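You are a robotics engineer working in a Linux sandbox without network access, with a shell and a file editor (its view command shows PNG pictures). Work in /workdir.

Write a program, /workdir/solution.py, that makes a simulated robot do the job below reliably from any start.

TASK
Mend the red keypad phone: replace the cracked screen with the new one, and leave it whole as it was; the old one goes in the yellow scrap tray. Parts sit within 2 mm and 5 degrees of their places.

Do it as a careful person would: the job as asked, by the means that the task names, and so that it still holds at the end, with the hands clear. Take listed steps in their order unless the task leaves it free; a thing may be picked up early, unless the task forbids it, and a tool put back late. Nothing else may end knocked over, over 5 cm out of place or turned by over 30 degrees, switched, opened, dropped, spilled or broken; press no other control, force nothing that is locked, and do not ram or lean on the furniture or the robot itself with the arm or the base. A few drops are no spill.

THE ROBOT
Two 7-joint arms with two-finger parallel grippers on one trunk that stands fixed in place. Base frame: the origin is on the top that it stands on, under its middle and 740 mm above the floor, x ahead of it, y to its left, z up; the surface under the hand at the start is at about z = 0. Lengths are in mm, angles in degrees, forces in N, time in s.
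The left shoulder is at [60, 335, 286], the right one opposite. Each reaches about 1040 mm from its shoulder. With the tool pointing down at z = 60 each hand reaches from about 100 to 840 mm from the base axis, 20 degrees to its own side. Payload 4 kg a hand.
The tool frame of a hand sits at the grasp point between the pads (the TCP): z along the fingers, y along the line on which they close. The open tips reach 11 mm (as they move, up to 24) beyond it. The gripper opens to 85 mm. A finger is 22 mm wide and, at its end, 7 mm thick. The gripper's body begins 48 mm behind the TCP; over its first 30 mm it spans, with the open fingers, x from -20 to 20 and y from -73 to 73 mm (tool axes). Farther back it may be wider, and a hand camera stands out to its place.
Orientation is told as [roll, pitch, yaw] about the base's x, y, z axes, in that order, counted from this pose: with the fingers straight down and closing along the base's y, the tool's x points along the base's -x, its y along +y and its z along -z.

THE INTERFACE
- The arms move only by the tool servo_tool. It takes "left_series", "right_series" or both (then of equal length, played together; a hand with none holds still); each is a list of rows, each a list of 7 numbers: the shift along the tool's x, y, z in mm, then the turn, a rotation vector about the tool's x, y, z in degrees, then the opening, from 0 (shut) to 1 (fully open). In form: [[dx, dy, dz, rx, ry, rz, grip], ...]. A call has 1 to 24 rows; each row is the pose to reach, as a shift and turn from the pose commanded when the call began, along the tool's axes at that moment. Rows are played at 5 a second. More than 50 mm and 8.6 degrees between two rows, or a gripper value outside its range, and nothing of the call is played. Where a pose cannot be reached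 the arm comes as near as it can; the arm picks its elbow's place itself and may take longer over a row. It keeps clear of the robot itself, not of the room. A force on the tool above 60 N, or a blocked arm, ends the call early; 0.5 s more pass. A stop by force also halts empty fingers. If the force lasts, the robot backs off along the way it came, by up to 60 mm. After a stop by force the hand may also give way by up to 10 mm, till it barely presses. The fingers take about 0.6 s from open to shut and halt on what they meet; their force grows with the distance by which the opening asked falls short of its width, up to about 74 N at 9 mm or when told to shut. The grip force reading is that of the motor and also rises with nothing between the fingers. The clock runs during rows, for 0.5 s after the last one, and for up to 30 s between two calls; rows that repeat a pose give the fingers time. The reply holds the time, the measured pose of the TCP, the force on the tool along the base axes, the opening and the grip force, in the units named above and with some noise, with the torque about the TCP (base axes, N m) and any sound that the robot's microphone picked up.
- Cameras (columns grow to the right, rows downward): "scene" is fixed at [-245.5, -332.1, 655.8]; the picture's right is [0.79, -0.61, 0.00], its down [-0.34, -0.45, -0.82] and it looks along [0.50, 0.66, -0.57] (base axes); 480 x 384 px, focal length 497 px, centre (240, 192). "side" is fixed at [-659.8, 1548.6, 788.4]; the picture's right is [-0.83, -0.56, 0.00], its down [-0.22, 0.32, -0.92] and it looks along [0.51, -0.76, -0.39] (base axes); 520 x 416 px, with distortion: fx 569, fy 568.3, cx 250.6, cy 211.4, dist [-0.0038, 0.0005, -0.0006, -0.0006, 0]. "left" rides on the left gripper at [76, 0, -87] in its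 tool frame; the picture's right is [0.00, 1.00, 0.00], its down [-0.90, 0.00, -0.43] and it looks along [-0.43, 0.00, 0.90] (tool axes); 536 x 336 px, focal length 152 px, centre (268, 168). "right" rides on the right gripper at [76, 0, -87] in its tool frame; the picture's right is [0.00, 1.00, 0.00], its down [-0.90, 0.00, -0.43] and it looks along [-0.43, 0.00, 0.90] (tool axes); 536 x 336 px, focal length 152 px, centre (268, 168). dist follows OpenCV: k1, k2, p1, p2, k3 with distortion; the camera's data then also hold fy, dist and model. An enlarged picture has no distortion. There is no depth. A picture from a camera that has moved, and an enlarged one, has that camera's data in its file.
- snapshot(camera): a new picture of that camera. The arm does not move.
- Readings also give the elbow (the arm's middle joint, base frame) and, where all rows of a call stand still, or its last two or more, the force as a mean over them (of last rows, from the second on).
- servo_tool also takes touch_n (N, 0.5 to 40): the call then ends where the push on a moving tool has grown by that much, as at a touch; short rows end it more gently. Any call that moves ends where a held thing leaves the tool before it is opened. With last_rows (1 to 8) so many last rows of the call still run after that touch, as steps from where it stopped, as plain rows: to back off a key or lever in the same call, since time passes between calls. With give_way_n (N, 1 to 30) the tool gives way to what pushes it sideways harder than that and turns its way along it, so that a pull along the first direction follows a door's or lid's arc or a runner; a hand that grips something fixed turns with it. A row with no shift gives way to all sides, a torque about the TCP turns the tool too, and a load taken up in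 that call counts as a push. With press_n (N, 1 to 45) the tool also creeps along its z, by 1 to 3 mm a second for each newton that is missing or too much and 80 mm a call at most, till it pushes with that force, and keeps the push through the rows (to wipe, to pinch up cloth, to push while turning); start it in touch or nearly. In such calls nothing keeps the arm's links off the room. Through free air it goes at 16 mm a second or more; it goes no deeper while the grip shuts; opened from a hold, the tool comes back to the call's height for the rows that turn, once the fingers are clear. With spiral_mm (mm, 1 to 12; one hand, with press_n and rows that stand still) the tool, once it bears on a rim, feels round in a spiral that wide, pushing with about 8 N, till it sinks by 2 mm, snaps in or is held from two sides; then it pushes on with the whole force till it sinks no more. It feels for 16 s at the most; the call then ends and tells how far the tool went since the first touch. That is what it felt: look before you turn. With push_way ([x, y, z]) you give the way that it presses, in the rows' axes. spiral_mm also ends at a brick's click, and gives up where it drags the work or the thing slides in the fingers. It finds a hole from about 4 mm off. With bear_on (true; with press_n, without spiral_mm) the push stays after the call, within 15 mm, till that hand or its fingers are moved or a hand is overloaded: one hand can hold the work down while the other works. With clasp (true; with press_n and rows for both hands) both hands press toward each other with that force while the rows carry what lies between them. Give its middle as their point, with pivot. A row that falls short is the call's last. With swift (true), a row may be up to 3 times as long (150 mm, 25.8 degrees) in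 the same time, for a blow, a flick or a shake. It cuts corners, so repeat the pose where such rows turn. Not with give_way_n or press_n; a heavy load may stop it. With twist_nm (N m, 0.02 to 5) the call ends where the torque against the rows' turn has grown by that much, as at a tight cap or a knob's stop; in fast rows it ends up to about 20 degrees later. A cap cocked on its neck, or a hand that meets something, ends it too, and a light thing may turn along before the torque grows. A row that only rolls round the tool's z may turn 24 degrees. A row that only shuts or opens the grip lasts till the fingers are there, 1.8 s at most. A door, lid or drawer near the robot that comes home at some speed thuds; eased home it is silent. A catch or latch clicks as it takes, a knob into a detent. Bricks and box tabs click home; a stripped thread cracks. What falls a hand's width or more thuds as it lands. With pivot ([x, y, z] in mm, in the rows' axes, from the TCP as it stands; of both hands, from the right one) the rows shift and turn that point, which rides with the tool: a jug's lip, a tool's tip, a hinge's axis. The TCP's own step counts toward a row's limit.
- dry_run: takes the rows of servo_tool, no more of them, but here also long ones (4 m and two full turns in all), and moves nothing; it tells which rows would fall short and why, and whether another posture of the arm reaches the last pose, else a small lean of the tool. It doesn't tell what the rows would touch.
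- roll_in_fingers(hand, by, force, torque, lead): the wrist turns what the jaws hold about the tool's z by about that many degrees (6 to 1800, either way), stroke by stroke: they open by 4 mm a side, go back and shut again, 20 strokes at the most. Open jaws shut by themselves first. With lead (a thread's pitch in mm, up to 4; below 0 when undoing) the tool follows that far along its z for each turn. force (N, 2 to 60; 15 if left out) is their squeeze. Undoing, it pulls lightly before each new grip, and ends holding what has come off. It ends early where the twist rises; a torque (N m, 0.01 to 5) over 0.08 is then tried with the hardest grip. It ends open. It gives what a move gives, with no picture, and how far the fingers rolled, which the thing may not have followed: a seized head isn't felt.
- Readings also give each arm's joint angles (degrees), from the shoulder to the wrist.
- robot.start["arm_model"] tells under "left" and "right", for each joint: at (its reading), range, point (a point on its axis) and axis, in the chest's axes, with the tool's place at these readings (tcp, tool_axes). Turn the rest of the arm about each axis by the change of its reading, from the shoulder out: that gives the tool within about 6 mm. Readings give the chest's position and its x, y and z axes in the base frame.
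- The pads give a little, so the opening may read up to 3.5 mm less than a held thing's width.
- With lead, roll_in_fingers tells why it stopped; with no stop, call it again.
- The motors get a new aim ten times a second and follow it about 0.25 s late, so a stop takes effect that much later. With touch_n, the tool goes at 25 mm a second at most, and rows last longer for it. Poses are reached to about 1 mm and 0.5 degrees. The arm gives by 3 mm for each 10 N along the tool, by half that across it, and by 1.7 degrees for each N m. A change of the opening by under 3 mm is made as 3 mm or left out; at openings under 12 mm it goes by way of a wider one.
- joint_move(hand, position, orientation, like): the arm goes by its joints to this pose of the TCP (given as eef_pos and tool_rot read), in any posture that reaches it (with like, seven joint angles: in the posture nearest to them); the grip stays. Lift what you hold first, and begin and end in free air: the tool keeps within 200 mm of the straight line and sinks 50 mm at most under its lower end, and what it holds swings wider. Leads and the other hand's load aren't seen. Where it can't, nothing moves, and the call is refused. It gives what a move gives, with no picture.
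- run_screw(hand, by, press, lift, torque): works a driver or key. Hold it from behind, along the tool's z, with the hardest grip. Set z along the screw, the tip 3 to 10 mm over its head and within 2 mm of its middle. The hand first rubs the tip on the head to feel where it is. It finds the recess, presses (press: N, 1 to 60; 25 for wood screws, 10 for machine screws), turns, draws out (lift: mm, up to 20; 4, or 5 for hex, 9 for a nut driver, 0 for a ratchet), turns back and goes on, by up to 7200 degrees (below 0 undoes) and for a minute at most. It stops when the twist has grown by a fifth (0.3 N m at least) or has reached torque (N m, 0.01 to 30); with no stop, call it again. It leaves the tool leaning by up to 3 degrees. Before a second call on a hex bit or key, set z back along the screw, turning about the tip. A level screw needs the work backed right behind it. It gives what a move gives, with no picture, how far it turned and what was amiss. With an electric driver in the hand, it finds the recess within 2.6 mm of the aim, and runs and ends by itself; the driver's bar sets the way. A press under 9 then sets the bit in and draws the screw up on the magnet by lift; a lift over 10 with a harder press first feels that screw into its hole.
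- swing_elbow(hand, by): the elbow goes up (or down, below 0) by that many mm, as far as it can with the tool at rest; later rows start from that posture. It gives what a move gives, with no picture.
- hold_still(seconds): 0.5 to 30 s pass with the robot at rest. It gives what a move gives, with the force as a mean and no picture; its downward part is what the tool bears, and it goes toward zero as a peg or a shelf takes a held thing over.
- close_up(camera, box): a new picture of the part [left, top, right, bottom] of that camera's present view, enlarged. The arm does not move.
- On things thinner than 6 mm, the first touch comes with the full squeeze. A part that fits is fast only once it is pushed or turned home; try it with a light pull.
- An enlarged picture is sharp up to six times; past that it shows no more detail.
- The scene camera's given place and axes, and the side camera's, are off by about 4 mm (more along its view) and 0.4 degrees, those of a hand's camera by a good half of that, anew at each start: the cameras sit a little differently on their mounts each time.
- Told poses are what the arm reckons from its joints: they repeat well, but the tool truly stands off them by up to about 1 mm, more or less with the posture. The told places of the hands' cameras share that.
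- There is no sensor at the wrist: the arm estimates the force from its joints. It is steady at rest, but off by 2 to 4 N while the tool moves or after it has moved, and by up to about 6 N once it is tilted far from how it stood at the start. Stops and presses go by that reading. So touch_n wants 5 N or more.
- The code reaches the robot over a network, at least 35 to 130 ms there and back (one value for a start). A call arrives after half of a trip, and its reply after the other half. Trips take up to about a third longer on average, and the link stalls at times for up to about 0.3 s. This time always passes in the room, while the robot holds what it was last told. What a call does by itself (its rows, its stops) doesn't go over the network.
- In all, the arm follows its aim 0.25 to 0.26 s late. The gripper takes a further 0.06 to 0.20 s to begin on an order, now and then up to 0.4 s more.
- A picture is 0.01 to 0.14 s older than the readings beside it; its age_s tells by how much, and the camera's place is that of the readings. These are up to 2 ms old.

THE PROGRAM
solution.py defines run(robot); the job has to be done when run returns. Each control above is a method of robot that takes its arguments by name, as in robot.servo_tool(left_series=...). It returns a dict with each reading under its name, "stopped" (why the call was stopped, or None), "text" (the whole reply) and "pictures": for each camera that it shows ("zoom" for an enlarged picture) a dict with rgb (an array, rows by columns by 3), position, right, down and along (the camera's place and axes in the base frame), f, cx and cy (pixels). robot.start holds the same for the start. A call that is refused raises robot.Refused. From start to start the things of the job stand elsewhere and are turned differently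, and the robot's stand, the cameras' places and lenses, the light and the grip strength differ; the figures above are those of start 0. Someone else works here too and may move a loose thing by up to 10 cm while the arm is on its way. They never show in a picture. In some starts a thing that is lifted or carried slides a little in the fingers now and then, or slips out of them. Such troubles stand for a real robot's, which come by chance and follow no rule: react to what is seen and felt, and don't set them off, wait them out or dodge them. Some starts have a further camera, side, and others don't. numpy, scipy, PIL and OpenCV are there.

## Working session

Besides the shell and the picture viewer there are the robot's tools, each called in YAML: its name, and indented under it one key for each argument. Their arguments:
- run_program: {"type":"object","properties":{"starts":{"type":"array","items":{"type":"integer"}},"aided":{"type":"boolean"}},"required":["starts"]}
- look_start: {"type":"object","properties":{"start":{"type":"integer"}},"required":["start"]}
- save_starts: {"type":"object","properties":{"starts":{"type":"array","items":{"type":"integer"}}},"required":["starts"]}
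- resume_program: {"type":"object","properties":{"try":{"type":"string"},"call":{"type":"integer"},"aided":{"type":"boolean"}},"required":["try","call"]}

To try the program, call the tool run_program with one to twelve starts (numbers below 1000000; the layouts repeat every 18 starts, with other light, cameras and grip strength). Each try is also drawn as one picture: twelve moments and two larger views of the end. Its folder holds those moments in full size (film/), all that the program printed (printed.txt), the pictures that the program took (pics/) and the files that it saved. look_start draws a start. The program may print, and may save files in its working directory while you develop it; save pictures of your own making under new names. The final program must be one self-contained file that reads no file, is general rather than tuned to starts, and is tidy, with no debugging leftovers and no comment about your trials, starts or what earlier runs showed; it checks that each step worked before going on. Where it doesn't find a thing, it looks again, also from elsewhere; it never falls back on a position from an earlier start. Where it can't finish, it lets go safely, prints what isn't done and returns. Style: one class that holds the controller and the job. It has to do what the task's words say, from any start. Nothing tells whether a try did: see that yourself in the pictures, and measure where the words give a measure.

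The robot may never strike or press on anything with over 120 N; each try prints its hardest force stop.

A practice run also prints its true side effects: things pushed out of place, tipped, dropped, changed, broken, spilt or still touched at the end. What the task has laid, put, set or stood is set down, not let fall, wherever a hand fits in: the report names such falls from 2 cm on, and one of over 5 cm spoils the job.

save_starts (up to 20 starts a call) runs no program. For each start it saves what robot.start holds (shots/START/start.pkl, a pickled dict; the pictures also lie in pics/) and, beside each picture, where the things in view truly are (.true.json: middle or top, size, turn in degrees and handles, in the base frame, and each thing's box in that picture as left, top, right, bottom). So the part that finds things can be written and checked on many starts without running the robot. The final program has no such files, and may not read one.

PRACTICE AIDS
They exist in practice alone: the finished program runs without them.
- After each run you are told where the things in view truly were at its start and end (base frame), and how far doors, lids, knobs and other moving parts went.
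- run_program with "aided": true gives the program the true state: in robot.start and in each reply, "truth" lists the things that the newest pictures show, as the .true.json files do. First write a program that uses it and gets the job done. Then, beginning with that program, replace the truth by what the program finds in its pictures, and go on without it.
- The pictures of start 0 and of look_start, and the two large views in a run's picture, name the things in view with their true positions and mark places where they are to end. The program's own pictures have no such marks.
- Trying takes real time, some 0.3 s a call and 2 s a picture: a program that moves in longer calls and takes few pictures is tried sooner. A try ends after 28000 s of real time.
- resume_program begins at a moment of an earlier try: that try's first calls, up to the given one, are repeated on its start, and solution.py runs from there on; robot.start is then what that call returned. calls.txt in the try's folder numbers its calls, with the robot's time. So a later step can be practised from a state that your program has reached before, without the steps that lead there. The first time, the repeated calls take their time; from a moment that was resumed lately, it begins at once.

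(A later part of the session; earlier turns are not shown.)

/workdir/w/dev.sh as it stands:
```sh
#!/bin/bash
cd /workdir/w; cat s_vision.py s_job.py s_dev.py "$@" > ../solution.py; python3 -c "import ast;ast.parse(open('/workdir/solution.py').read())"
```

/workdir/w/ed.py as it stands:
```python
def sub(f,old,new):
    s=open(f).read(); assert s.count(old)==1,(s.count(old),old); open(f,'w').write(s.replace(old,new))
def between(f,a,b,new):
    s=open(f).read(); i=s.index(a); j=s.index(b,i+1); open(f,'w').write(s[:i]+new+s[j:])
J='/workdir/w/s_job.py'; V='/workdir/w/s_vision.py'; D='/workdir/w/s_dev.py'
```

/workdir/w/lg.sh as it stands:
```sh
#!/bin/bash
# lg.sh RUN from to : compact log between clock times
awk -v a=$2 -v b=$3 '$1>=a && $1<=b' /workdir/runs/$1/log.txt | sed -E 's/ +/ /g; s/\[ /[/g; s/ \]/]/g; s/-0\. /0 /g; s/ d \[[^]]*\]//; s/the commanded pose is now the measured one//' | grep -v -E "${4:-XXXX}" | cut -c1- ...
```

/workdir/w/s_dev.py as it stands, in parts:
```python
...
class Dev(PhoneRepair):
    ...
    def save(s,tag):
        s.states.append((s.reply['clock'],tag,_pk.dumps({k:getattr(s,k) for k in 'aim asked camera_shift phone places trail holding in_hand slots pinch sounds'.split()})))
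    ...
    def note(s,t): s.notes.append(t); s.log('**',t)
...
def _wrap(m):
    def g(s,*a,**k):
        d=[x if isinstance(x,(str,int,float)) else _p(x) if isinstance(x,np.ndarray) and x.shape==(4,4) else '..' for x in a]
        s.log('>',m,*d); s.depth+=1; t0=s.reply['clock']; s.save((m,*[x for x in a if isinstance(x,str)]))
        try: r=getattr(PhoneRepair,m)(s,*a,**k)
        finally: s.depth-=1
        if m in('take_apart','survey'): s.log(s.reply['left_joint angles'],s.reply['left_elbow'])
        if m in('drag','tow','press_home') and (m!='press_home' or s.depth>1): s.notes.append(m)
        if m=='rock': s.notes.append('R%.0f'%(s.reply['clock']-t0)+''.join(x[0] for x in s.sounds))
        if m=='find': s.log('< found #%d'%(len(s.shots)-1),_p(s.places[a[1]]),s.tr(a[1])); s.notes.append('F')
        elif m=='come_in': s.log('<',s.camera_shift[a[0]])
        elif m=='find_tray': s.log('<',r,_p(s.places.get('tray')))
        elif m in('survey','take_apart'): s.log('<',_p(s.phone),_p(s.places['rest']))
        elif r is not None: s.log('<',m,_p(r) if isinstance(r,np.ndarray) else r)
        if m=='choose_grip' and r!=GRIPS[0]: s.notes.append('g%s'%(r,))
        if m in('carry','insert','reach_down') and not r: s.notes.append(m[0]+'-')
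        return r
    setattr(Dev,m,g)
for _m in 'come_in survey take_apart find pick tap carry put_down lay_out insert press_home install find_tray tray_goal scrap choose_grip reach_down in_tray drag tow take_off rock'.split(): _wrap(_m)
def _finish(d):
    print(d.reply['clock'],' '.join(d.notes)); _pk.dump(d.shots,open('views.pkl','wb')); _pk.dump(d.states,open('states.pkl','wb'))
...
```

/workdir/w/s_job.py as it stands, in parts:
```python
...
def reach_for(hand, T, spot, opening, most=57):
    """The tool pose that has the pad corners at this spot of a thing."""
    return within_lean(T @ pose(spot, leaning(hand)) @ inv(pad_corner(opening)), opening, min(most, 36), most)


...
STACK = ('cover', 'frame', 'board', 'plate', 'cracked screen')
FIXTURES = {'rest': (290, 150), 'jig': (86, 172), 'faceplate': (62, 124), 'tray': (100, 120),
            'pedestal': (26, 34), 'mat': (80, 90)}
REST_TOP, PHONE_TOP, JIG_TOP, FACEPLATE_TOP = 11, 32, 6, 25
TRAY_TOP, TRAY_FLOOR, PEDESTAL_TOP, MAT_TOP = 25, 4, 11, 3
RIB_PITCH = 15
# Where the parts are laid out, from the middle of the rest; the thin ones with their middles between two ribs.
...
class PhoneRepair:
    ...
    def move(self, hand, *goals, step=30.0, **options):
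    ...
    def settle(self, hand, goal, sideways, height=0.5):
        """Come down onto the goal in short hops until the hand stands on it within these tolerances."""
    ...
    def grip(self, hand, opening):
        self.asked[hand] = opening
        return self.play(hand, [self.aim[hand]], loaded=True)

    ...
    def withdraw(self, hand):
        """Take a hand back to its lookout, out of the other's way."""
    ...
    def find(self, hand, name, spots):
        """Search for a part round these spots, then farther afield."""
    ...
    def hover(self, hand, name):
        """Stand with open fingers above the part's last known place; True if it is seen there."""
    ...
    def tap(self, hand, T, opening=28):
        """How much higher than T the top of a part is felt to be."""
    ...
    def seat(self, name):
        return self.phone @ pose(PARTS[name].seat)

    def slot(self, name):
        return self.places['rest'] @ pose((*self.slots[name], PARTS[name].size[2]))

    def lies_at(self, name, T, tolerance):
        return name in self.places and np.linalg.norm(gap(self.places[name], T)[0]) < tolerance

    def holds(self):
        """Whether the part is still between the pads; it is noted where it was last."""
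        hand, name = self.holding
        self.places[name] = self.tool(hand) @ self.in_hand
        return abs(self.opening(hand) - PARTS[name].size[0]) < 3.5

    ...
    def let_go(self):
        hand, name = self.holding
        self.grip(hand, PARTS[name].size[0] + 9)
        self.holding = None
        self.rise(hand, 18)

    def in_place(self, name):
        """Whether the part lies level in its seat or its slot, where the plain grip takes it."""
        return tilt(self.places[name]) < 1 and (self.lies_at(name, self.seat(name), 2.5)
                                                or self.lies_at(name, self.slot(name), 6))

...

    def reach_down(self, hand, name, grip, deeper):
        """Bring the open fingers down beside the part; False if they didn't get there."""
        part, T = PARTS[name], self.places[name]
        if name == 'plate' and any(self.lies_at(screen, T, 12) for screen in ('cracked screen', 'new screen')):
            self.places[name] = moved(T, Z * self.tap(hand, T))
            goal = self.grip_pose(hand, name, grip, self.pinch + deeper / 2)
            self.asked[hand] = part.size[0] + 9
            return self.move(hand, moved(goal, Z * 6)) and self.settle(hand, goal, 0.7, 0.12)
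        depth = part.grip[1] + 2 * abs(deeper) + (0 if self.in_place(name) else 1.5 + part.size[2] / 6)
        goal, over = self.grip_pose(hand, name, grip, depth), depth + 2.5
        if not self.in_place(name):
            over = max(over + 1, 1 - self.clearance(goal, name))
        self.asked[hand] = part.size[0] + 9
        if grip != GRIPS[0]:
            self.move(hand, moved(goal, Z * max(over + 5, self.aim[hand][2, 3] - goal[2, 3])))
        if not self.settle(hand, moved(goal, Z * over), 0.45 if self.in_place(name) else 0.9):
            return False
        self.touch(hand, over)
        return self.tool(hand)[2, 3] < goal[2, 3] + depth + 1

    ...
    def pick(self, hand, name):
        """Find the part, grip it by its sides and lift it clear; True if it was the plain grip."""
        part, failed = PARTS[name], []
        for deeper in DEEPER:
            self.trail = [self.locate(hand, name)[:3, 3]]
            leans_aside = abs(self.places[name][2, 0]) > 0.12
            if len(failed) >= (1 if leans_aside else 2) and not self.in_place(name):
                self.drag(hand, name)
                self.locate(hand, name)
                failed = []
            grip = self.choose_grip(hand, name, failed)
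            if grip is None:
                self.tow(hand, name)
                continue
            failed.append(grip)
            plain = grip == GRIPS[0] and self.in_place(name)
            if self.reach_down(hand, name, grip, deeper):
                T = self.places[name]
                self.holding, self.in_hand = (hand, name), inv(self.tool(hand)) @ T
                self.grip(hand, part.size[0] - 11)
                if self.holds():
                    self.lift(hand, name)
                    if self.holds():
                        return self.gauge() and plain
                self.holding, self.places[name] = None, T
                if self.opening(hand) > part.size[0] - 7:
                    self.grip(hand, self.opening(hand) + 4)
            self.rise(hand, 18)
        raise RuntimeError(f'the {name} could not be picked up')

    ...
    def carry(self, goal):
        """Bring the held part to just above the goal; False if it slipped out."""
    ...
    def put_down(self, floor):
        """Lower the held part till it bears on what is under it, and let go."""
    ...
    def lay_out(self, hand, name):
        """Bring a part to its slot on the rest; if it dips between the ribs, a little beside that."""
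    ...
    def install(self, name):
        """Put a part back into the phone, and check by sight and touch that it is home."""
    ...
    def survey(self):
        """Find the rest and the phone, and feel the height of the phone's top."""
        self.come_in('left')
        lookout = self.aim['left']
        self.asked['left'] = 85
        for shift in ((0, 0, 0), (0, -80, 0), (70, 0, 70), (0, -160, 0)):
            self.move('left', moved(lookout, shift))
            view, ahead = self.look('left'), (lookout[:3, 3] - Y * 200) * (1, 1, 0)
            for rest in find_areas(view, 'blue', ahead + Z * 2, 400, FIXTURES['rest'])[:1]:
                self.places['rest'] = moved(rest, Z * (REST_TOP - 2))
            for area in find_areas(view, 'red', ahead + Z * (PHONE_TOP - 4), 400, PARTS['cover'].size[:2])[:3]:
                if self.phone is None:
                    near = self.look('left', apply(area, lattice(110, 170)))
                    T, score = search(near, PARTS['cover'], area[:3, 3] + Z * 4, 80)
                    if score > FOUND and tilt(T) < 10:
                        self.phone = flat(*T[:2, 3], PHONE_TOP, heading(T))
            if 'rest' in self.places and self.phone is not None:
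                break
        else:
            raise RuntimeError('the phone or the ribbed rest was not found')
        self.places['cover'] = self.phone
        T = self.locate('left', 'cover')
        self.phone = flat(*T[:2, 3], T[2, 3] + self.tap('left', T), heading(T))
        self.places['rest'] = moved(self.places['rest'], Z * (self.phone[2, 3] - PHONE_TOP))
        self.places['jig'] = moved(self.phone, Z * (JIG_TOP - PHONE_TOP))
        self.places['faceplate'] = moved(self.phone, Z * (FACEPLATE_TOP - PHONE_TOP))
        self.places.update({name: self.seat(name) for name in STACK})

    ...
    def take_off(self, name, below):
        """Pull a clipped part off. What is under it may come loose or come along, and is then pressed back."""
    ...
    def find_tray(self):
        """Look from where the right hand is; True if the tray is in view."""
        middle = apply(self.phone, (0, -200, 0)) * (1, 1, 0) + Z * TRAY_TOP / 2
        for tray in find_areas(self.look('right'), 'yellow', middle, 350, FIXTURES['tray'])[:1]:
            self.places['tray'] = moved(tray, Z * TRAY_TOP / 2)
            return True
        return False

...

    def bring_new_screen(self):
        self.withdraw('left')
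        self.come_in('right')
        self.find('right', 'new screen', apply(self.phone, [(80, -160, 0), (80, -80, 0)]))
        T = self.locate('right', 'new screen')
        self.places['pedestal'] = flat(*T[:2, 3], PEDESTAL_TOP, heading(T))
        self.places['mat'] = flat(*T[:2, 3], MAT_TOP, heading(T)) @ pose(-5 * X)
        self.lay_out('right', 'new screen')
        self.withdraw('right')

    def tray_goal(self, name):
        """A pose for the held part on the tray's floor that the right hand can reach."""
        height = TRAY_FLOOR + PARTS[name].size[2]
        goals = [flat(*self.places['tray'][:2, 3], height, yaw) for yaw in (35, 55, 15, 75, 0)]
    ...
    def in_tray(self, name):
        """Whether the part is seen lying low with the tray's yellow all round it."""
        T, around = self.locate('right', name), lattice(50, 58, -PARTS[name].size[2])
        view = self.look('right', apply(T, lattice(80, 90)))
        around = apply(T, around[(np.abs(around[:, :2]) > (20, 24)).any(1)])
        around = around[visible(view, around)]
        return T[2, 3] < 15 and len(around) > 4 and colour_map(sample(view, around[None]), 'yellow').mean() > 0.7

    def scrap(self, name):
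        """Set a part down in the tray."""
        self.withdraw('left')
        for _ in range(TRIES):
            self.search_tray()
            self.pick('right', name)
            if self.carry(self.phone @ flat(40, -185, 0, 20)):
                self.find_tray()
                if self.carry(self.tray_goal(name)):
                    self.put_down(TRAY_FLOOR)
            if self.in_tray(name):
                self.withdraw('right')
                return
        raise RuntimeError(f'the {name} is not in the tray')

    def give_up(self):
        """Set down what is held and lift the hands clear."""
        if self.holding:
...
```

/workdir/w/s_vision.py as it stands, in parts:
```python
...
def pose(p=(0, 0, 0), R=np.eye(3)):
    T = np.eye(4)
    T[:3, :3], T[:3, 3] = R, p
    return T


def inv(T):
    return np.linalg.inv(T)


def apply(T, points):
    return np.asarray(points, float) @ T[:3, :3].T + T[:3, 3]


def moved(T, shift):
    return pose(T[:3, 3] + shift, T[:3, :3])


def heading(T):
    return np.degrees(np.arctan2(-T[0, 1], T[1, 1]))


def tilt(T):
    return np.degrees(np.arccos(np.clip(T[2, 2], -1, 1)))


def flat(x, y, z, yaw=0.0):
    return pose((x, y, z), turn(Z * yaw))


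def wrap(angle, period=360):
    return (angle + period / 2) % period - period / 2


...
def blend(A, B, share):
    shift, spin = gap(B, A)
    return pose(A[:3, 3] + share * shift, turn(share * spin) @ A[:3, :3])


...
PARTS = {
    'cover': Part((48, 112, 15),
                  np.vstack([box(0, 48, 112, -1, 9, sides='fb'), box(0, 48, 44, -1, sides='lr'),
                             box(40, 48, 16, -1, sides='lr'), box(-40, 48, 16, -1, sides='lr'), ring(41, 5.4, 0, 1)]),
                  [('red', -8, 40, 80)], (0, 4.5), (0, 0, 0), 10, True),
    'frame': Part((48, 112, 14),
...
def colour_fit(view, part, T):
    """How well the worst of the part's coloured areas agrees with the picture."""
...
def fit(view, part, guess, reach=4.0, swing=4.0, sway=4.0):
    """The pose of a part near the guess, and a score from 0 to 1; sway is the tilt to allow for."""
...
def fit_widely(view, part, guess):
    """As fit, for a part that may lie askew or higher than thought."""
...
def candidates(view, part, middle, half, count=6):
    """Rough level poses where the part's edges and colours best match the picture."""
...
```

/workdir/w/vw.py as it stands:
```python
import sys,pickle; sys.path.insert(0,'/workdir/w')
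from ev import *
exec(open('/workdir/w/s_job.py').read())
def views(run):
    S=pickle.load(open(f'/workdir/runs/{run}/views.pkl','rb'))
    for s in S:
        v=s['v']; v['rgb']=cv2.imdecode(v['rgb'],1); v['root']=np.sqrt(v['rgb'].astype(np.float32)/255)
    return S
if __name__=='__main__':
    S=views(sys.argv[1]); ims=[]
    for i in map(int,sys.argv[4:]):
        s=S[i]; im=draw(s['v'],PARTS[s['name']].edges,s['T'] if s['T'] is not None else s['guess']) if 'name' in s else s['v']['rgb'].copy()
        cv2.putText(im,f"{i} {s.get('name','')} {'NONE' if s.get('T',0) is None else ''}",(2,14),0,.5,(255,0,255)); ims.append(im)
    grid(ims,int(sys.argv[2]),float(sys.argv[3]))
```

```bash
cd /workdir/w; cp s_job.py s_job_063.py; python3 - <<'E'
from ed import *
sub(J,"""FIXTURES = {'rest': (290, 150), 'jig': (86, 172), 'faceplate': (62, 124), 'tray': (100, 120),
            'pedestal': (26, 34), 'mat': (80, 90)}
REST_TOP, PHONE_TOP, JIG_TOP, FACEPLATE_TOP = 11, 32, 6, 25
TRAY_TOP, TRAY_FLOOR, PEDESTAL_TOP, MAT_TOP = 25, 4, 11, 3
""","""FIXTURES = {'rest': (290, 150), 'jig': (86, 172), 'faceplate': (62, 124), 'upper guides': (46, 14),
            'lower guides': (46, 14), 'tray': (100, 120), 'pedestal': (26, 34), 'mat': (80, 90)}
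# The tops of what stays under the phone's loose parts, from the top of its cover.
UNDER_PHONE = {'jig': (0, 0, -26), 'faceplate': (0, 0, -10.7), 'upper guides': (0, 47, -7), 'lower guides': (0, -47, -7)}
REST_TOP, PHONE_TOP, TRAY_TOP, TRAY_FLOOR, PEDESTAL_TOP, MAT_TOP = 11, 32, 25, 4, 11, 3
""")
sub(J,"""        self.places['jig'] = moved(self.phone, Z * (JIG_TOP - PHONE_TOP))
        self.places['faceplate'] = moved(self.phone, Z * (FACEPLATE_TOP - PHONE_TOP))
""","""        self.places.update({name: self.phone @ pose(place) for name, place in UNDER_PHONE.items()})
""")
sub(J,"any(self.lies_at(screen, T, 12) for","any(self.lies_at(screen, T, 22) for")
sub(J,"""    def bring_new_screen(self):""","""    def help_right(self, name, trouble):
        \"\"\"Let the left hand lay a part in its slot that the right one can't get at.\"\"\"
        if self.holding or self.places[name][1, 3] < self.phone[1, 3] - 40:
            raise trouble
        self.withdraw('right')
        self.lay_out('left', name)
        self.withdraw('left')

    def bring_new_screen(self):""")
sub(J,"""        self.lay_out('right', 'new screen')
        self.withdraw('right')
""","""        try:
            self.lay_out('right', 'new screen')
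        except RuntimeError as trouble:
            self.help_right('new screen', trouble)
        self.withdraw('right')
""")
sub(J,"""            self.pick('right', name)
            if self.carry(self.phone @ flat(40, -185, 0, 20)):
                self.find_tray()
                if self.carry(self.tray_goal(name)):
                    self.put_down(TRAY_FLOOR)
            if self.in_tray(name):
                self.withdraw('right')
                return
""","""            try:
                self.pick('right', name)
                if self.carry(self.phone @ flat(40, -185, 0, 20)):
                    self.find_tray()
                    if self.carry(self.tray_goal(name)):
                        self.put_down(TRAY_FLOOR)
                if self.in_tray(name):
                    self.withdraw('right')
                    return
            except RuntimeError as trouble:
                self.help_right(name, trouble)
""")
sub(D,"drag tow take_off","drag tow help_right take_off")
sub(D,"if m in('drag','tow','press_home')","if m in('drag','tow','help_right','press_home')")
E
cat > x_face.py <<'E'

import zlib as _z
NAME='plate'
def run(robot):
    d=Dev(robot); rng=np.random.default_rng(_z.crc32(robot.start['pictures']['left']['rgb'].tobytes()))
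    try:
        d.survey()
        for count,n in enumerate(STACK[:STACK.index(NAME)]):
            if d.hover('left',n) and d.lies_at(n,d.seat(n),1.5):
                seen=d.places[n]@inv(pose(PARTS[n].seat)); d.phone=blend(d.phone,flat(*seen[:2,3],d.phone[2,3],heading(seen)),1/(count+1))
            d.take_off(n,STACK[count+1]) if PARTS[n].snaps else d.lay_out('left',n)
        d.notes=[]
        for k in range(6):
            d.pick('left',NAME)
            dx,dy,yaw=rng.uniform(-6,12),rng.uniform(-4,24),rng.uniform(-20,20)
            T=d.seat(NAME)@flat(dx,dy,0,yaw); T[2,3]=31+PARTS[NAME].size[2]
            d.move('left',moved(d.aim['left'],Z*(T[2,3]-d.places[NAME][2,3])),T@inv(d.in_hand),step=8); d.holds()
            d.note('|@%.0f %.0f,%.0f,%.0f:'%(d.reply['clock'],dx,dy,yaw)); d.let_go(); d.find('left',NAME,[T[:3,3]])
            d.lay_out('left',NAME)
            if NAME=='plate':
                if d.places['plate'][2,3]>d.slot('plate')[2,3]+1.8: d.note('ALONG'); break
                if not(d.hover('left','cracked screen') and d.lies_at('cracked screen',d.seat('cracked screen'),1.5)): d.note('MOVED'); break
            d.install(NAME)
    except Exception as e: print(repr(e)[-300:])
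    _finish(d)
E
./dev.sh x_face.py
```

```text
(no output)
```

run_program:
  starts: [18,19,20,22,23,24]
  aided: true

```text
start 18: the program ran to its end; ended at 153 s after 118 calls; force stops 0; side effects: none; picture: runs/064_start18/film.png
truly, at the start (base frame, mm): new screen middle [214.0, 168.0, 13.0], turned -98.0 degrees; red faceplate middle [175.0, 340.0, 19.0], turned -90.0 degrees; inner frame middle [175.0, 340.0, 24.0], turned -90.0 degrees; red battery cover middle [175.0, 340.0, 24.0], turned -90.0 degrees; yellow scrap tray top [80.0, 155.0, 4.0], turned -90.0 degrees; keypad phone leaflet middle [441.0, 221.0, 133.0], turned -83.0 degrees; ribbed rest middle [155.0, 540.0, 6.0], turned -90.0 degrees; screen rest middle [209.0, 169.0, 6.0], turned -98.0 degrees; yellow scrap tray middle [80.0, 155.0, 13.0], turned -90.0 degrees
truly, at the end (base frame, mm): key mat middle [175.0, 315.0, 19.0], turned -90.0 degrees; new screen middle [214.0, 168.0, 13.0], turned -98.0 degrees; red faceplate middle [175.0, 340.0, 19.0], turned -90.0 degrees; keypad board middle [253.0, 564.0, 12.0], turned -90.0 degrees; inner frame middle [118.0, 553.0, 18.0], turned -90.0 degrees; red battery cover middle [51.0, 557.0, 19.0], turned -90.0 degrees; cracked screen middle [178.0, 363.0, 22.0], turned -81.0 degrees; yellow scrap tray top [80.0, 155.0, 4.0], turned -90.0 degrees; ribbed rest middle [155.0, 540.0, 6.0], turned -90.0 degrees; screen rest middle [209.0, 169.0, 6.0], turned -98.0 degrees; yellow scrap tray middle [80.0, 155.0, 13.0], turned -90.0 degrees; keypad phone leaflet middle [441.0, 221.0, 133.0], turned -83.0 degrees
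152.6 |@119 3,-3,11: F MOVED

start 19: the program ran to its end; ended at 549 s after 414 calls; force stops 0; side effects: none; picture: runs/064_start19/film.png
truly, at the start (base frame, mm): new screen middle [310.0, 284.0, 13.0], turned -96.0 degrees; red faceplate middle [175.0, 340.0, 19.0], turned -90.0 degrees; inner frame middle [175.0, 340.0, 24.0], turned -90.0 degrees; red battery cover middle [175.0, 340.0, 24.0], turned -90.0 degrees; yellow scrap tray top [80.0, 155.0, 4.0], turned -90.0 degrees; keypad phone leaflet middle [486.0, 246.0, 133.0], turned -83.0 degrees; screen rest middle [305.0, 284.0, 6.0], turned -96.0 degrees; ribbed rest middle [155.0, 540.0, 6.0], turned -90.0 degrees; yellow scrap tray middle [80.0, 155.0, 13.0], turned -90.0 degrees
truly, at the end (base frame, mm): key mat middle [175.0, 315.0, 19.0], turned -90.0 degrees; new screen middle [310.0, 284.0, 13.0], turned -96.0 degrees; backing plate middle [170.0, 361.0, 22.0], turned -107.0 degrees; red faceplate middle [175.0, 340.0, 19.0], turned -90.0 degrees; keypad board middle [251.0, 563.0, 12.0], turned -90.0 degrees; inner frame middle [117.0, 551.0, 18.0], turned -90.0 degrees; red battery cover middle [50.0, 556.0, 19.0], turned -90.0 degrees; cracked screen middle [175.0, 366.0, 18.0], turned -90.0 degrees; yellow scrap tray top [80.0, 155.0, 4.0], turned -90.0 degrees; screen rest middle [305.0, 284.0, 6.0], turned -96.0 degrees; ribbed rest middle [155.0, 540.0, 6.0], turned -90.0 degrees; yellow scrap tray middle [80.0, 155.0, 13.0], turned -90.0 degrees; keypad phone leaflet middle [522.0, 203.0, 133.0], turned -92.0 degrees
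RuntimeError('the plate was not found')
548.9 |@129 9,7,11: F !the held thing left th g(0.18, 57) |@233 8,22,-19: F g(0.18, 57) |@312 9,15,3: F g(0.34, 57) g(0.34, 57) F drag F |@462 10,0,-5: F !reach !reach !reach !reach

start 20: the program ran to its end; ended at 169 s after 135 calls; force stops 0; side effects: none; picture: runs/064_start20/film.png
truly, at the start (base frame, mm): new screen middle [213.0, 168.0, 13.0], turned -90.0 degrees; red faceplate middle [175.0, 340.0, 19.0], turned -90.0 degrees; inner frame middle [175.0, 340.0, 24.0], turned -90.0 degrees; red battery cover middle [175.0, 340.0, 24.0], turned -90.0 degrees; yellow scrap tray top [80.0, 155.0, 4.0], turned -90.0 degrees; keypad phone leaflet middle [472.0, 265.0, 133.0], turned -95.0 degrees; screen rest middle [208.0, 168.0, 6.0], turned -90.0 degrees; ribbed rest middle [155.0, 540.0, 6.0], turned -90.0 degrees; yellow scrap tray middle [80.0, 155.0, 13.0], turned -90.0 degrees
truly, at the end (base frame, mm): key mat middle [175.0, 315.0, 19.0], turned -90.0 degrees; new screen middle [213.0, 168.0, 13.0], turned -90.0 degrees; backing plate middle [185.0, 590.0, 15.0], turned -90.0 degrees; red faceplate middle [175.0, 340.0, 19.0], turned -90.0 degrees; keypad board middle [253.0, 561.0, 12.0], turned -90.0 degrees; inner frame middle [119.0, 549.0, 18.0], turned -90.0 degrees; red battery cover middle [52.0, 551.0, 19.0], turned -90.0 degrees; cracked screen middle [185.0, 590.0, 13.0], turned -90.0 degrees; yellow scrap tray top [80.0, 155.0, 4.0], turned -90.0 degrees; ribbed rest middle [155.0, 540.0, 6.0], turned -90.0 degrees; keypad phone leaflet middle [472.0, 265.0, 133.0], turned -95.0 degrees; screen rest middle [208.0, 168.0, 6.0], turned -90.0 degrees; yellow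 scrap tray middle [80.0, 155.0, 13.0], turned -90.0 degrees
168.9 |@118 1,3,4: F ALONG

start 22: the program ran to its end; ended at 1055 s after 904 calls; force stops 0; side effects: none; picture: runs/064_start22/film.png
truly, at the start (base frame, mm): new screen middle [213.0, 136.0, 13.0], turned -84.0 degrees; red faceplate middle [175.0, 340.0, 19.0], turned -90.0 degrees; inner frame middle [175.0, 340.0, 24.0], turned -90.0 degrees; red battery cover middle [175.0, 340.0, 24.0], turned -90.0 degrees; keypad phone leaflet middle [453.0, 222.0, 133.0], turned -90.0 degrees; ribbed rest middle [155.0, 540.0, 6.0], turned -90.0 degrees; screen rest middle [208.0, 135.0, 6.0], turned -84.0 degrees
truly, at the end (base frame, mm): key mat middle [175.0, 315.0, 19.0], turned -90.0 degrees; new screen middle [213.0, 136.0, 13.0], turned -84.0 degrees; backing plate middle [175.0, 366.0, 21.0], turned -90.0 degrees; keypad battery middle [118.0, 532.0, 23.0], turned -90.0 degrees; red faceplate middle [175.0, 340.0, 19.0], turned -90.0 degrees; keypad board middle [253.0, 563.0, 12.0], turned -90.0 degrees; inner frame middle [118.0, 552.0, 18.0], turned -90.0 degrees; red battery cover middle [51.0, 556.0, 19.0], turned -90.0 degrees; yellow scrap tray top [80.0, 155.0, 4.0], turned -90.0 degrees; ribbed rest middle [155.0, 540.0, 6.0], turned -90.0 degrees; yellow scrap tray middle [80.0, 155.0, 13.0], turned -90.0 degrees; screen rest middle [208.0, 135.0, 6.0], turned -84.0 degrees; keypad phone leaflet middle [453.0, 222.0, 133.0], turned -90.0 degrees
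1055.3 |@120 -4,11,19: F g(0.34, 57) |@194 2,14,14: F !the held thing left th g(-0.18, 57) drag F g(0.34, 57) |@313 -6,19,8: F g(0.34, 57) drag F g(0.34, 57) !the held thing left th F g(0.18, 57) |@437 5,6,15: F drag F !the held thing left th F c- !the held thing left th drag F g(-0.18, 57) F drag F g(-0.34, 24) !the held thing left th drag F g(-0.18, 24) |@655 5,-2,3: F drag !the held thing left th |@781 12,4,19: F !the held thing left th drag F g(0.18, 57) F drag F r- drag F r- drag F r- drag F r- drag F r- drag F g(0.34, 38) g(0, 24) r- drag

start 23: the program ran to its end; ended at 483 s after 374 calls; force stops 0; side effects: none; picture: runs/064_start23/film.png
truly, at the start (base frame, mm): new screen middle [267.0, 202.0, 13.0], turned -111.0 degrees; red faceplate middle [175.0, 340.0, 19.0], turned -90.0 degrees; inner frame middle [175.0, 340.0, 24.0], turned -90.0 degrees; red battery cover middle [175.0, 340.0, 24.0], turned -90.0 degrees; yellow scrap tray top [80.0, 155.0, 4.0], turned -90.0 degrees; screen rest middle [262.0, 204.0, 6.0], turned -111.0 degrees; keypad phone leaflet middle [461.0, 362.0, 133.0], turned -100.0 degrees; yellow scrap tray middle [80.0, 155.0, 13.0], turned -90.0 degrees; ribbed rest middle [155.0, 540.0, 6.0], turned -90.0 degrees
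truly, at the end (base frame, mm): key mat middle [175.0, 315.0, 19.0], turned -90.0 degrees; new screen middle [267.0, 202.0, 13.0], turned -111.0 degrees; backing plate middle [182.0, 371.0, 17.0], turned -71.0 degrees; keypad battery middle [119.0, 532.0, 23.0], turned -90.0 degrees; red faceplate middle [175.0, 340.0, 19.0], turned -90.0 degrees; keypad board middle [253.0, 562.0, 12.0], turned -90.0 degrees; inner frame middle [119.0, 551.0, 18.0], turned -90.0 degrees; red battery cover middle [52.0, 555.0, 19.0], turned -90.0 degrees; cracked screen middle [175.0, 366.0, 20.0], turned -90.0 degrees; yellow scrap tray top [80.0, 155.0, 4.0], turned -90.0 degrees; screen rest middle [262.0, 204.0, 6.0], turned -111.0 degrees; keypad phone leaflet middle [461.0, 362.0, 133.0], turned -100.0 degrees; yellow scrap tray middle [80.0, 155.0, 13.0], turned -90.0 degrees; ribbed rest middle [155.0, 540.0, 6.0], turned -90.0 degrees
RuntimeError('the plate was not seen clearly')
483.3 |@116 -3,-4,9: F |@200 -3,17,-10: F g(0.34, 57) g(0.34, 57) drag F g(0.34, 57) !the held thing left th g(0.34, 57) drag F g(-0.18, 57) |@366 2,4,16: F g(0.18, 57) !the held thing left th drag F !reach !reach !reach F F F

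start 24: the program ran to its end; ended at 468 s after 368 calls; force stops 0; side effects: none; picture: runs/064_start24/film.png
truly, at the start (base frame, mm): new screen middle [254.0, 165.0, 13.0], turned -61.0 degrees; red faceplate middle [175.0, 340.0, 19.0], turned -90.0 degrees; inner frame middle [175.0, 340.0, 24.0], turned -90.0 degrees; red battery cover middle [175.0, 340.0, 24.0], turned -90.0 degrees; yellow scrap tray top [80.0, 155.0, 4.0], turned -90.0 degrees; keypad phone leaflet middle [492.0, 263.0, 133.0], turned -90.0 degrees; screen rest middle [249.0, 163.0, 6.0], turned -61.0 degrees; yellow scrap tray middle [80.0, 155.0, 13.0], turned -90.0 degrees; ribbed rest middle [155.0, 540.0, 6.0], turned -90.0 degrees
truly, at the end (base frame, mm): key mat middle [175.0, 315.0, 19.0], turned -90.0 degrees; new screen middle [254.0, 165.0, 13.0], turned -61.0 degrees; red faceplate middle [175.0, 340.0, 19.0], turned -90.0 degrees; keypad board middle [252.0, 562.0, 12.0], turned -90.0 degrees; inner frame middle [118.0, 551.0, 18.0], turned -90.0 degrees; red battery cover middle [51.0, 557.0, 19.0], turned -90.0 degrees; cracked screen middle [183.0, 363.0, 22.0], turned -72.0 degrees; yellow scrap tray top [80.0, 155.0, 4.0], turned -90.0 degrees; ribbed rest middle [155.0, 540.0, 6.0], turned -90.0 degrees; screen rest middle [249.0, 163.0, 6.0], turned -61.0 degrees; yellow scrap tray middle [80.0, 155.0, 13.0], turned -90.0 degrees; keypad phone leaflet middle [492.0, 263.0, 133.0], turned -90.0 degrees
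467.6 |@121 -2,-2,-2: F |@192 9,-3,-1: F !the held thing left th drag F |@315 2,11,19: F g(0.18, 57) !the held thing left th g(0.34, 57) !the held thing left th drag F |@433 9,-1,20: F MOVED
```

```bash
cd /workdir/w; ./lg.sh 064_start19 455 550 'settle' | head -12; python3 - <<'E'
exec(open('/workdir/w/vw.py').read().split("if __name__")[0])
exec(open('/workdir/w/s_vision.py').read())
S=views('064_start19'); 
idx=[i for i,s in enumerate(S) if s['clock']>462]; print(idx)
for i in idx[:3]:
    v=S[i]['v']; part=PARTS['plate']; mid=np.array([185,366,16.6])
    for g in candidates(v,part,mid,115):
        T,sc=fit_widely(v,part,g); print(i,g[:3,3],round(heading(g)),'->',T[:3,3].round(1),round(heading(T)),round(tilt(T)),round(sc,2))
    T,sc=fit(v,part,flat(170,361,22.8,-17)); print('true',T[:3,3],sc,colour_fit(v,part,T))
from PIL import Image
Image.fromarray(np.hstack([S[i]['v']['rgb'] for i in idx[:2]])).save('a.png')
E
```

```text
 458.0 < reach_down True
 460.7 measure #67 plate [175.76 366.14 28.92] r[0.1 0 0.33] free 0.91 dz 1.0 true [175.0, 366.0, 29.0] 0.0 0 w 34.1
 460.7 < pick True
 462.2 ** |@462 10,0,-5:
 464.2 > find left plate ..
 465.7 < found #68 [185.95 367.16 26.42] r[0. 0. -4.98] true [185.0, 366.0, 23.0] -5.0 4
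 465.7 > lay_out left plate
 465.7 > pick left plate
 469.2 measure #69 plate [185.73 366.2 22.73] r[0. 0 -4.69] free 0.97 dz 0.7 true [185.0, 366.0, 23.0] -5.0 4 w 44.5
 469.2 > choose_grip left plate ..
 469.2 < choose_grip (0, 57)
 469.2 > reach_down left plate .. 0
[68, 69, 70, 71, 72, 73, 74, 75, 76, 77, 78, 79, 80, 81, 82]
68 [186.  364.   16.6] 174 -> [185.9 367.2  26.4] 175 4 0.99
68 [186.  364.   16.6] -6 -> [185.9 367.2  26.4] -5 4 0.99
68 [175.  315.   16.6] 0 -> [176.2 323.5  34.5] 0 3 0.66
68 [175.  315.   16.6] -180 -> [176.2 323.5  34.4] 180 3 0.66
68 [178.  320.   16.6] 90 -> [173.6 309.   -4.8] 90 7 0.52
68 [178.  320.   16.6] -90 -> [173.6 309.1  -4.8] -90 7 0.52
true [175.92 365.4   32.53] 0.2965860817179291 0.85913444
69 [186.  365.   16.6] 174 -> [185.6 366.3  23.4] 175 6 0.97
69 [186.  365.   16.6] -6 -> [185.6 366.3  23.4] -5 6 0.97
69 [182.  360.   16.6] 84 -> [180.4 360.3  31.3] 85 33 0.5
69 [182.  360.   16.6] -96 -> [180.4 360.3  31.3] -95 33 0.5
69 [185.  368.   16.6] 72 -> [181.2 364.9  26.7] 85 9 0.47
69 [185.  368.   16.6] -108 -> [181.3 365.   26.9] -96 9 0.47
true [175.35 363.19  24.02] 0.15407555442375337 0.9040646
70 [180.  365.   16.6] 174 -> [180.4 365.8  23.7] 175 5 0.96
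70 [180.  365.   16.6] -6 -> [180.4 365.8  23.7] -5 5 0.96
70 [177.  359.   16.6] 90 -> [175.6 365.3  33.2] 84 6 0.56
70 [177.  359.   16.6] -90 -> [175.6 365.3  33.2] -96 6 0.56
70 [182.  362.   16.6] 150 -> [183.9 365.7  25.3] 163 28 0.47
70 [182.  362.   16.6] -30 -> [183.9 365.7  25.2] -17 28 0.47
true [173.83 360.35  23.44] 0.27288383867124666 0.851521
```

View /workdir/w/a.png

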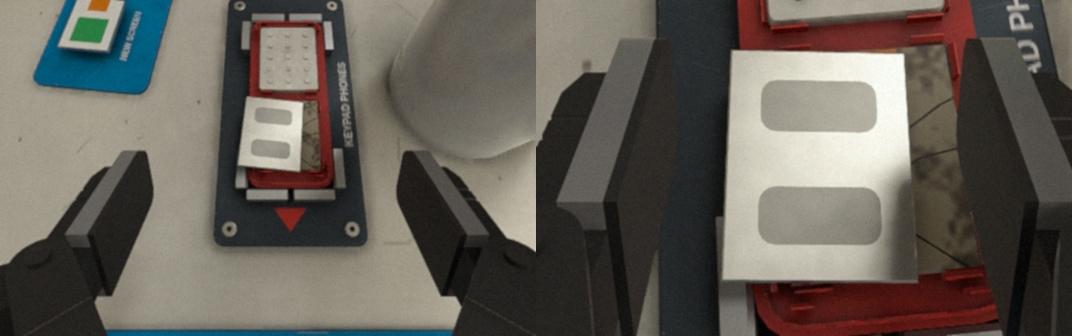

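```bash
cd /workdir/w; ./lg.sh 064_start19 469 550 'settle|choose_grip|reach_down left' | head -30; python3 - <<'E'
exec(open('/workdir/w/vw.py').read().split("if __name__")[0])
exec(open('/workdir/w/s_vision.py').read())
S=views('064_start19'); 
for i in (73,74):
    v=S[i]['v']; part=PARTS['plate']; mid=np.array([170,361,16.6])
    for g in candidates(v,part,mid,115)[:3]:
        T,sc=fit_widely(v,part,g); print(i,g[:3,3],round(heading(g)),'->',T[:3,3].round(1),round(heading(T)),round(tilt(T)),round(sc,2))
    T,sc=fit(v,part,flat(170,361,22.8,-17)); print('true',T[:3,3],sc,colour_fit(v,part,T))
from PIL import Image
Image.fromarray(np.vstack([np.hstack([S[i]['v']['rgb'] for i in r]) for r in ((71,72),(73,74))])).save('a.png')
E
```

```text
 469.2 measure #69 plate [185.73 366.2 22.73] r[0. 0 -4.69] free 0.97 dz 0.7 true [185.0, 366.0, 23.0] -5.0 4 w 44.5
 469.2 > tap left [185.73 366.2 22.73] r[0. 0 -4.69]
 472.8 touch 9.0 True [0.4 -0.1 -2.9] [0. 0. 0.]
 473.6 < tap 1.0032362452075105
 480.0 < reach_down True
 483.6 measure #70 plate [180.47 365.73 22.73] r[0. 0 -5.94] free 0.96 dz 1.0 true [180.0, 366.0, 22.0] -5.0 4 w 44.5
 484.7 measure #71 plate [180.47 365.4 22.73] r[0. 0 -5.8] free 0.95 dz 0.8 true [180.0, 366.0, 22.0] -5.0 4 w 44.5
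 484.7 > tap left [180.47 365.4 22.73] r[0. 0 -5.8]
 488.2 touch 9.0 True [0.2 0.4 -3.4] [0 0 -0.1]
 489.0 < tap 0.7006838916916536
 500.2 < reach_down True
 503.7 measure #72 plate None free 0.31 dz 3.8 d None true [170.0, 361.0, 22.0] -17.0 177 w 44.5
 503.7 > find left plate ..
 524.7 !! left ["left hand out of reach, approached as far as the arm can: row 5 (row 5: the arm would meet the robot's body; short by 12.0 mm and 0.0 degrees)"] [145.9 3
 529.4 !! left ["left hand out of reach, approached as far as the arm can: row 1 (row 1: the arm would meet the robot's body; short by 12.0 mm and 0.0 degrees)"] [145.8 3
 544.7 !! left ["left hand out of reach, approached as far as the arm can: row 8 (row 8: the arm would meet the robot's body; short by 29.0 mm and 0.0 degrees)"] [185.2 3
 548.9 !! left ["left hand out of reach, approached as far as the arm can: row 2 (row 2: the arm would meet the robot's body; short by 28.0 mm and 0.0 degrees)"] [185.1 3
73 [169.  359.   16.6] 162 -> [170.1 361.9  24.4] 163 1 0.63
73 [169.  359.   16.6] -18 -> [170.2 361.9  24.8] -17 3 0.63
73 [173.  306.   16.6] 90 -> [174.2 291.2  -6.4] 91 9 0.55
true [170.15 361.94  24.81] 0.625627095171444 1.0
74 [169.  359.   16.6] 162 -> [170.1 361.9  24.3] 163 3 0.61
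74 [169.  359.   16.6] -18 -> [170.1 362.   24.7] -17 3 0.61
74 [178.  307.   16.6] 90 -> [174.3 291.5  -6.5] 91 8 0.54
true [170.12 362.01  24.69] 0.6069590804929909 1.0
```

View /workdir/w/a.png

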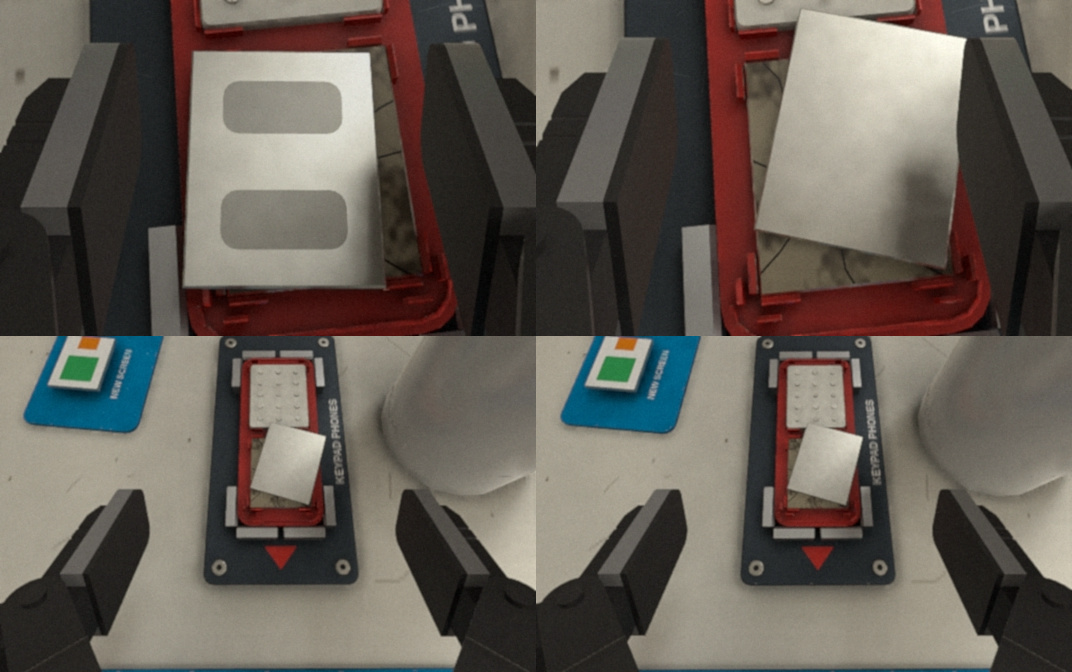

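```bash
cd /workdir/w; python3 - <<'E'
from ed import *
old=open('s_job_063.py').read()
a=old[old.index("FIXTURES = {"):old.index("RIB_PITCH = 15")]
between(J,"FIXTURES = {","RIB_PITCH = 15",a)
sub(J,"""        self.places.update({name: self.phone @ pose(place) for name, place in UNDER_PHONE.items()})
""","""        self.places['jig'] = moved(self.phone, Z * (JIG_TOP - PHONE_TOP))
        self.places['faceplate'] = moved(self.phone, Z * (FACEPLATE_TOP - PHONE_TOP))
""")
between(J,"    def reach_down(","        depth = part.grip[1] + 2",'''    def screen_under(self, name):
        """The pose of the screen that the part lies on, or None."""
        for screen in ('cracked screen', 'new screen'):
            if name == 'plate' and self.lies_at(screen, self.places[name], 26):
                return self.places[screen]
        return None

    def reach_to_screen(self, hand, name, deeper):
        """Bring the open fingers down beside the plate, but not below the top of the screen under it."""
        T, screen, (width, _, thickness) = self.places[name], self.screen_under(name), PARTS[name].size
        if self.lies_at(name, moved(screen, Z * thickness), 1.5) and abs(wrap(heading(T) - heading(screen), 180)) < 3:
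            level = self.places[name] = moved(T, Z * self.tap(hand, T))
        else:
            between_guides = apply(T, Y * np.clip(apply(inv(T), screen[:3, 3])[1], -16, 16))
            level = flat(*between_guides[:2], screen[2, 3] + thickness, heading(T))
        goal = reach_for(hand, level, (0, 0, -self.pinch - deeper / 2), width)
        self.asked[hand] = width + 9
        return self.move(hand, moved(goal, Z * 8)) and self.settle(hand, goal, 0.7, 0.12)

    def reach_down(self, hand, name, grip, deeper):
        """Bring the open fingers down beside the part; False if they didn't get there."""
        part = PARTS[name]
        if self.screen_under(name) is not None:
            return self.reach_to_screen(hand, name, deeper)
''')
sub(J,"""            leans_aside = abs(self.places[name][2, 0]) > 0.12
            if len(failed) >= (1 if leans_aside else 2) and not self.in_place(name):
""","""            patience = 5 if self.screen_under(name) is not None else 1 if abs(self.places[name][2, 0]) > 0.12 else 2
            if len(failed) >= patience and not self.in_place(name):
""")
E
./dev.sh x_face.py
```

```text
(no output)
```

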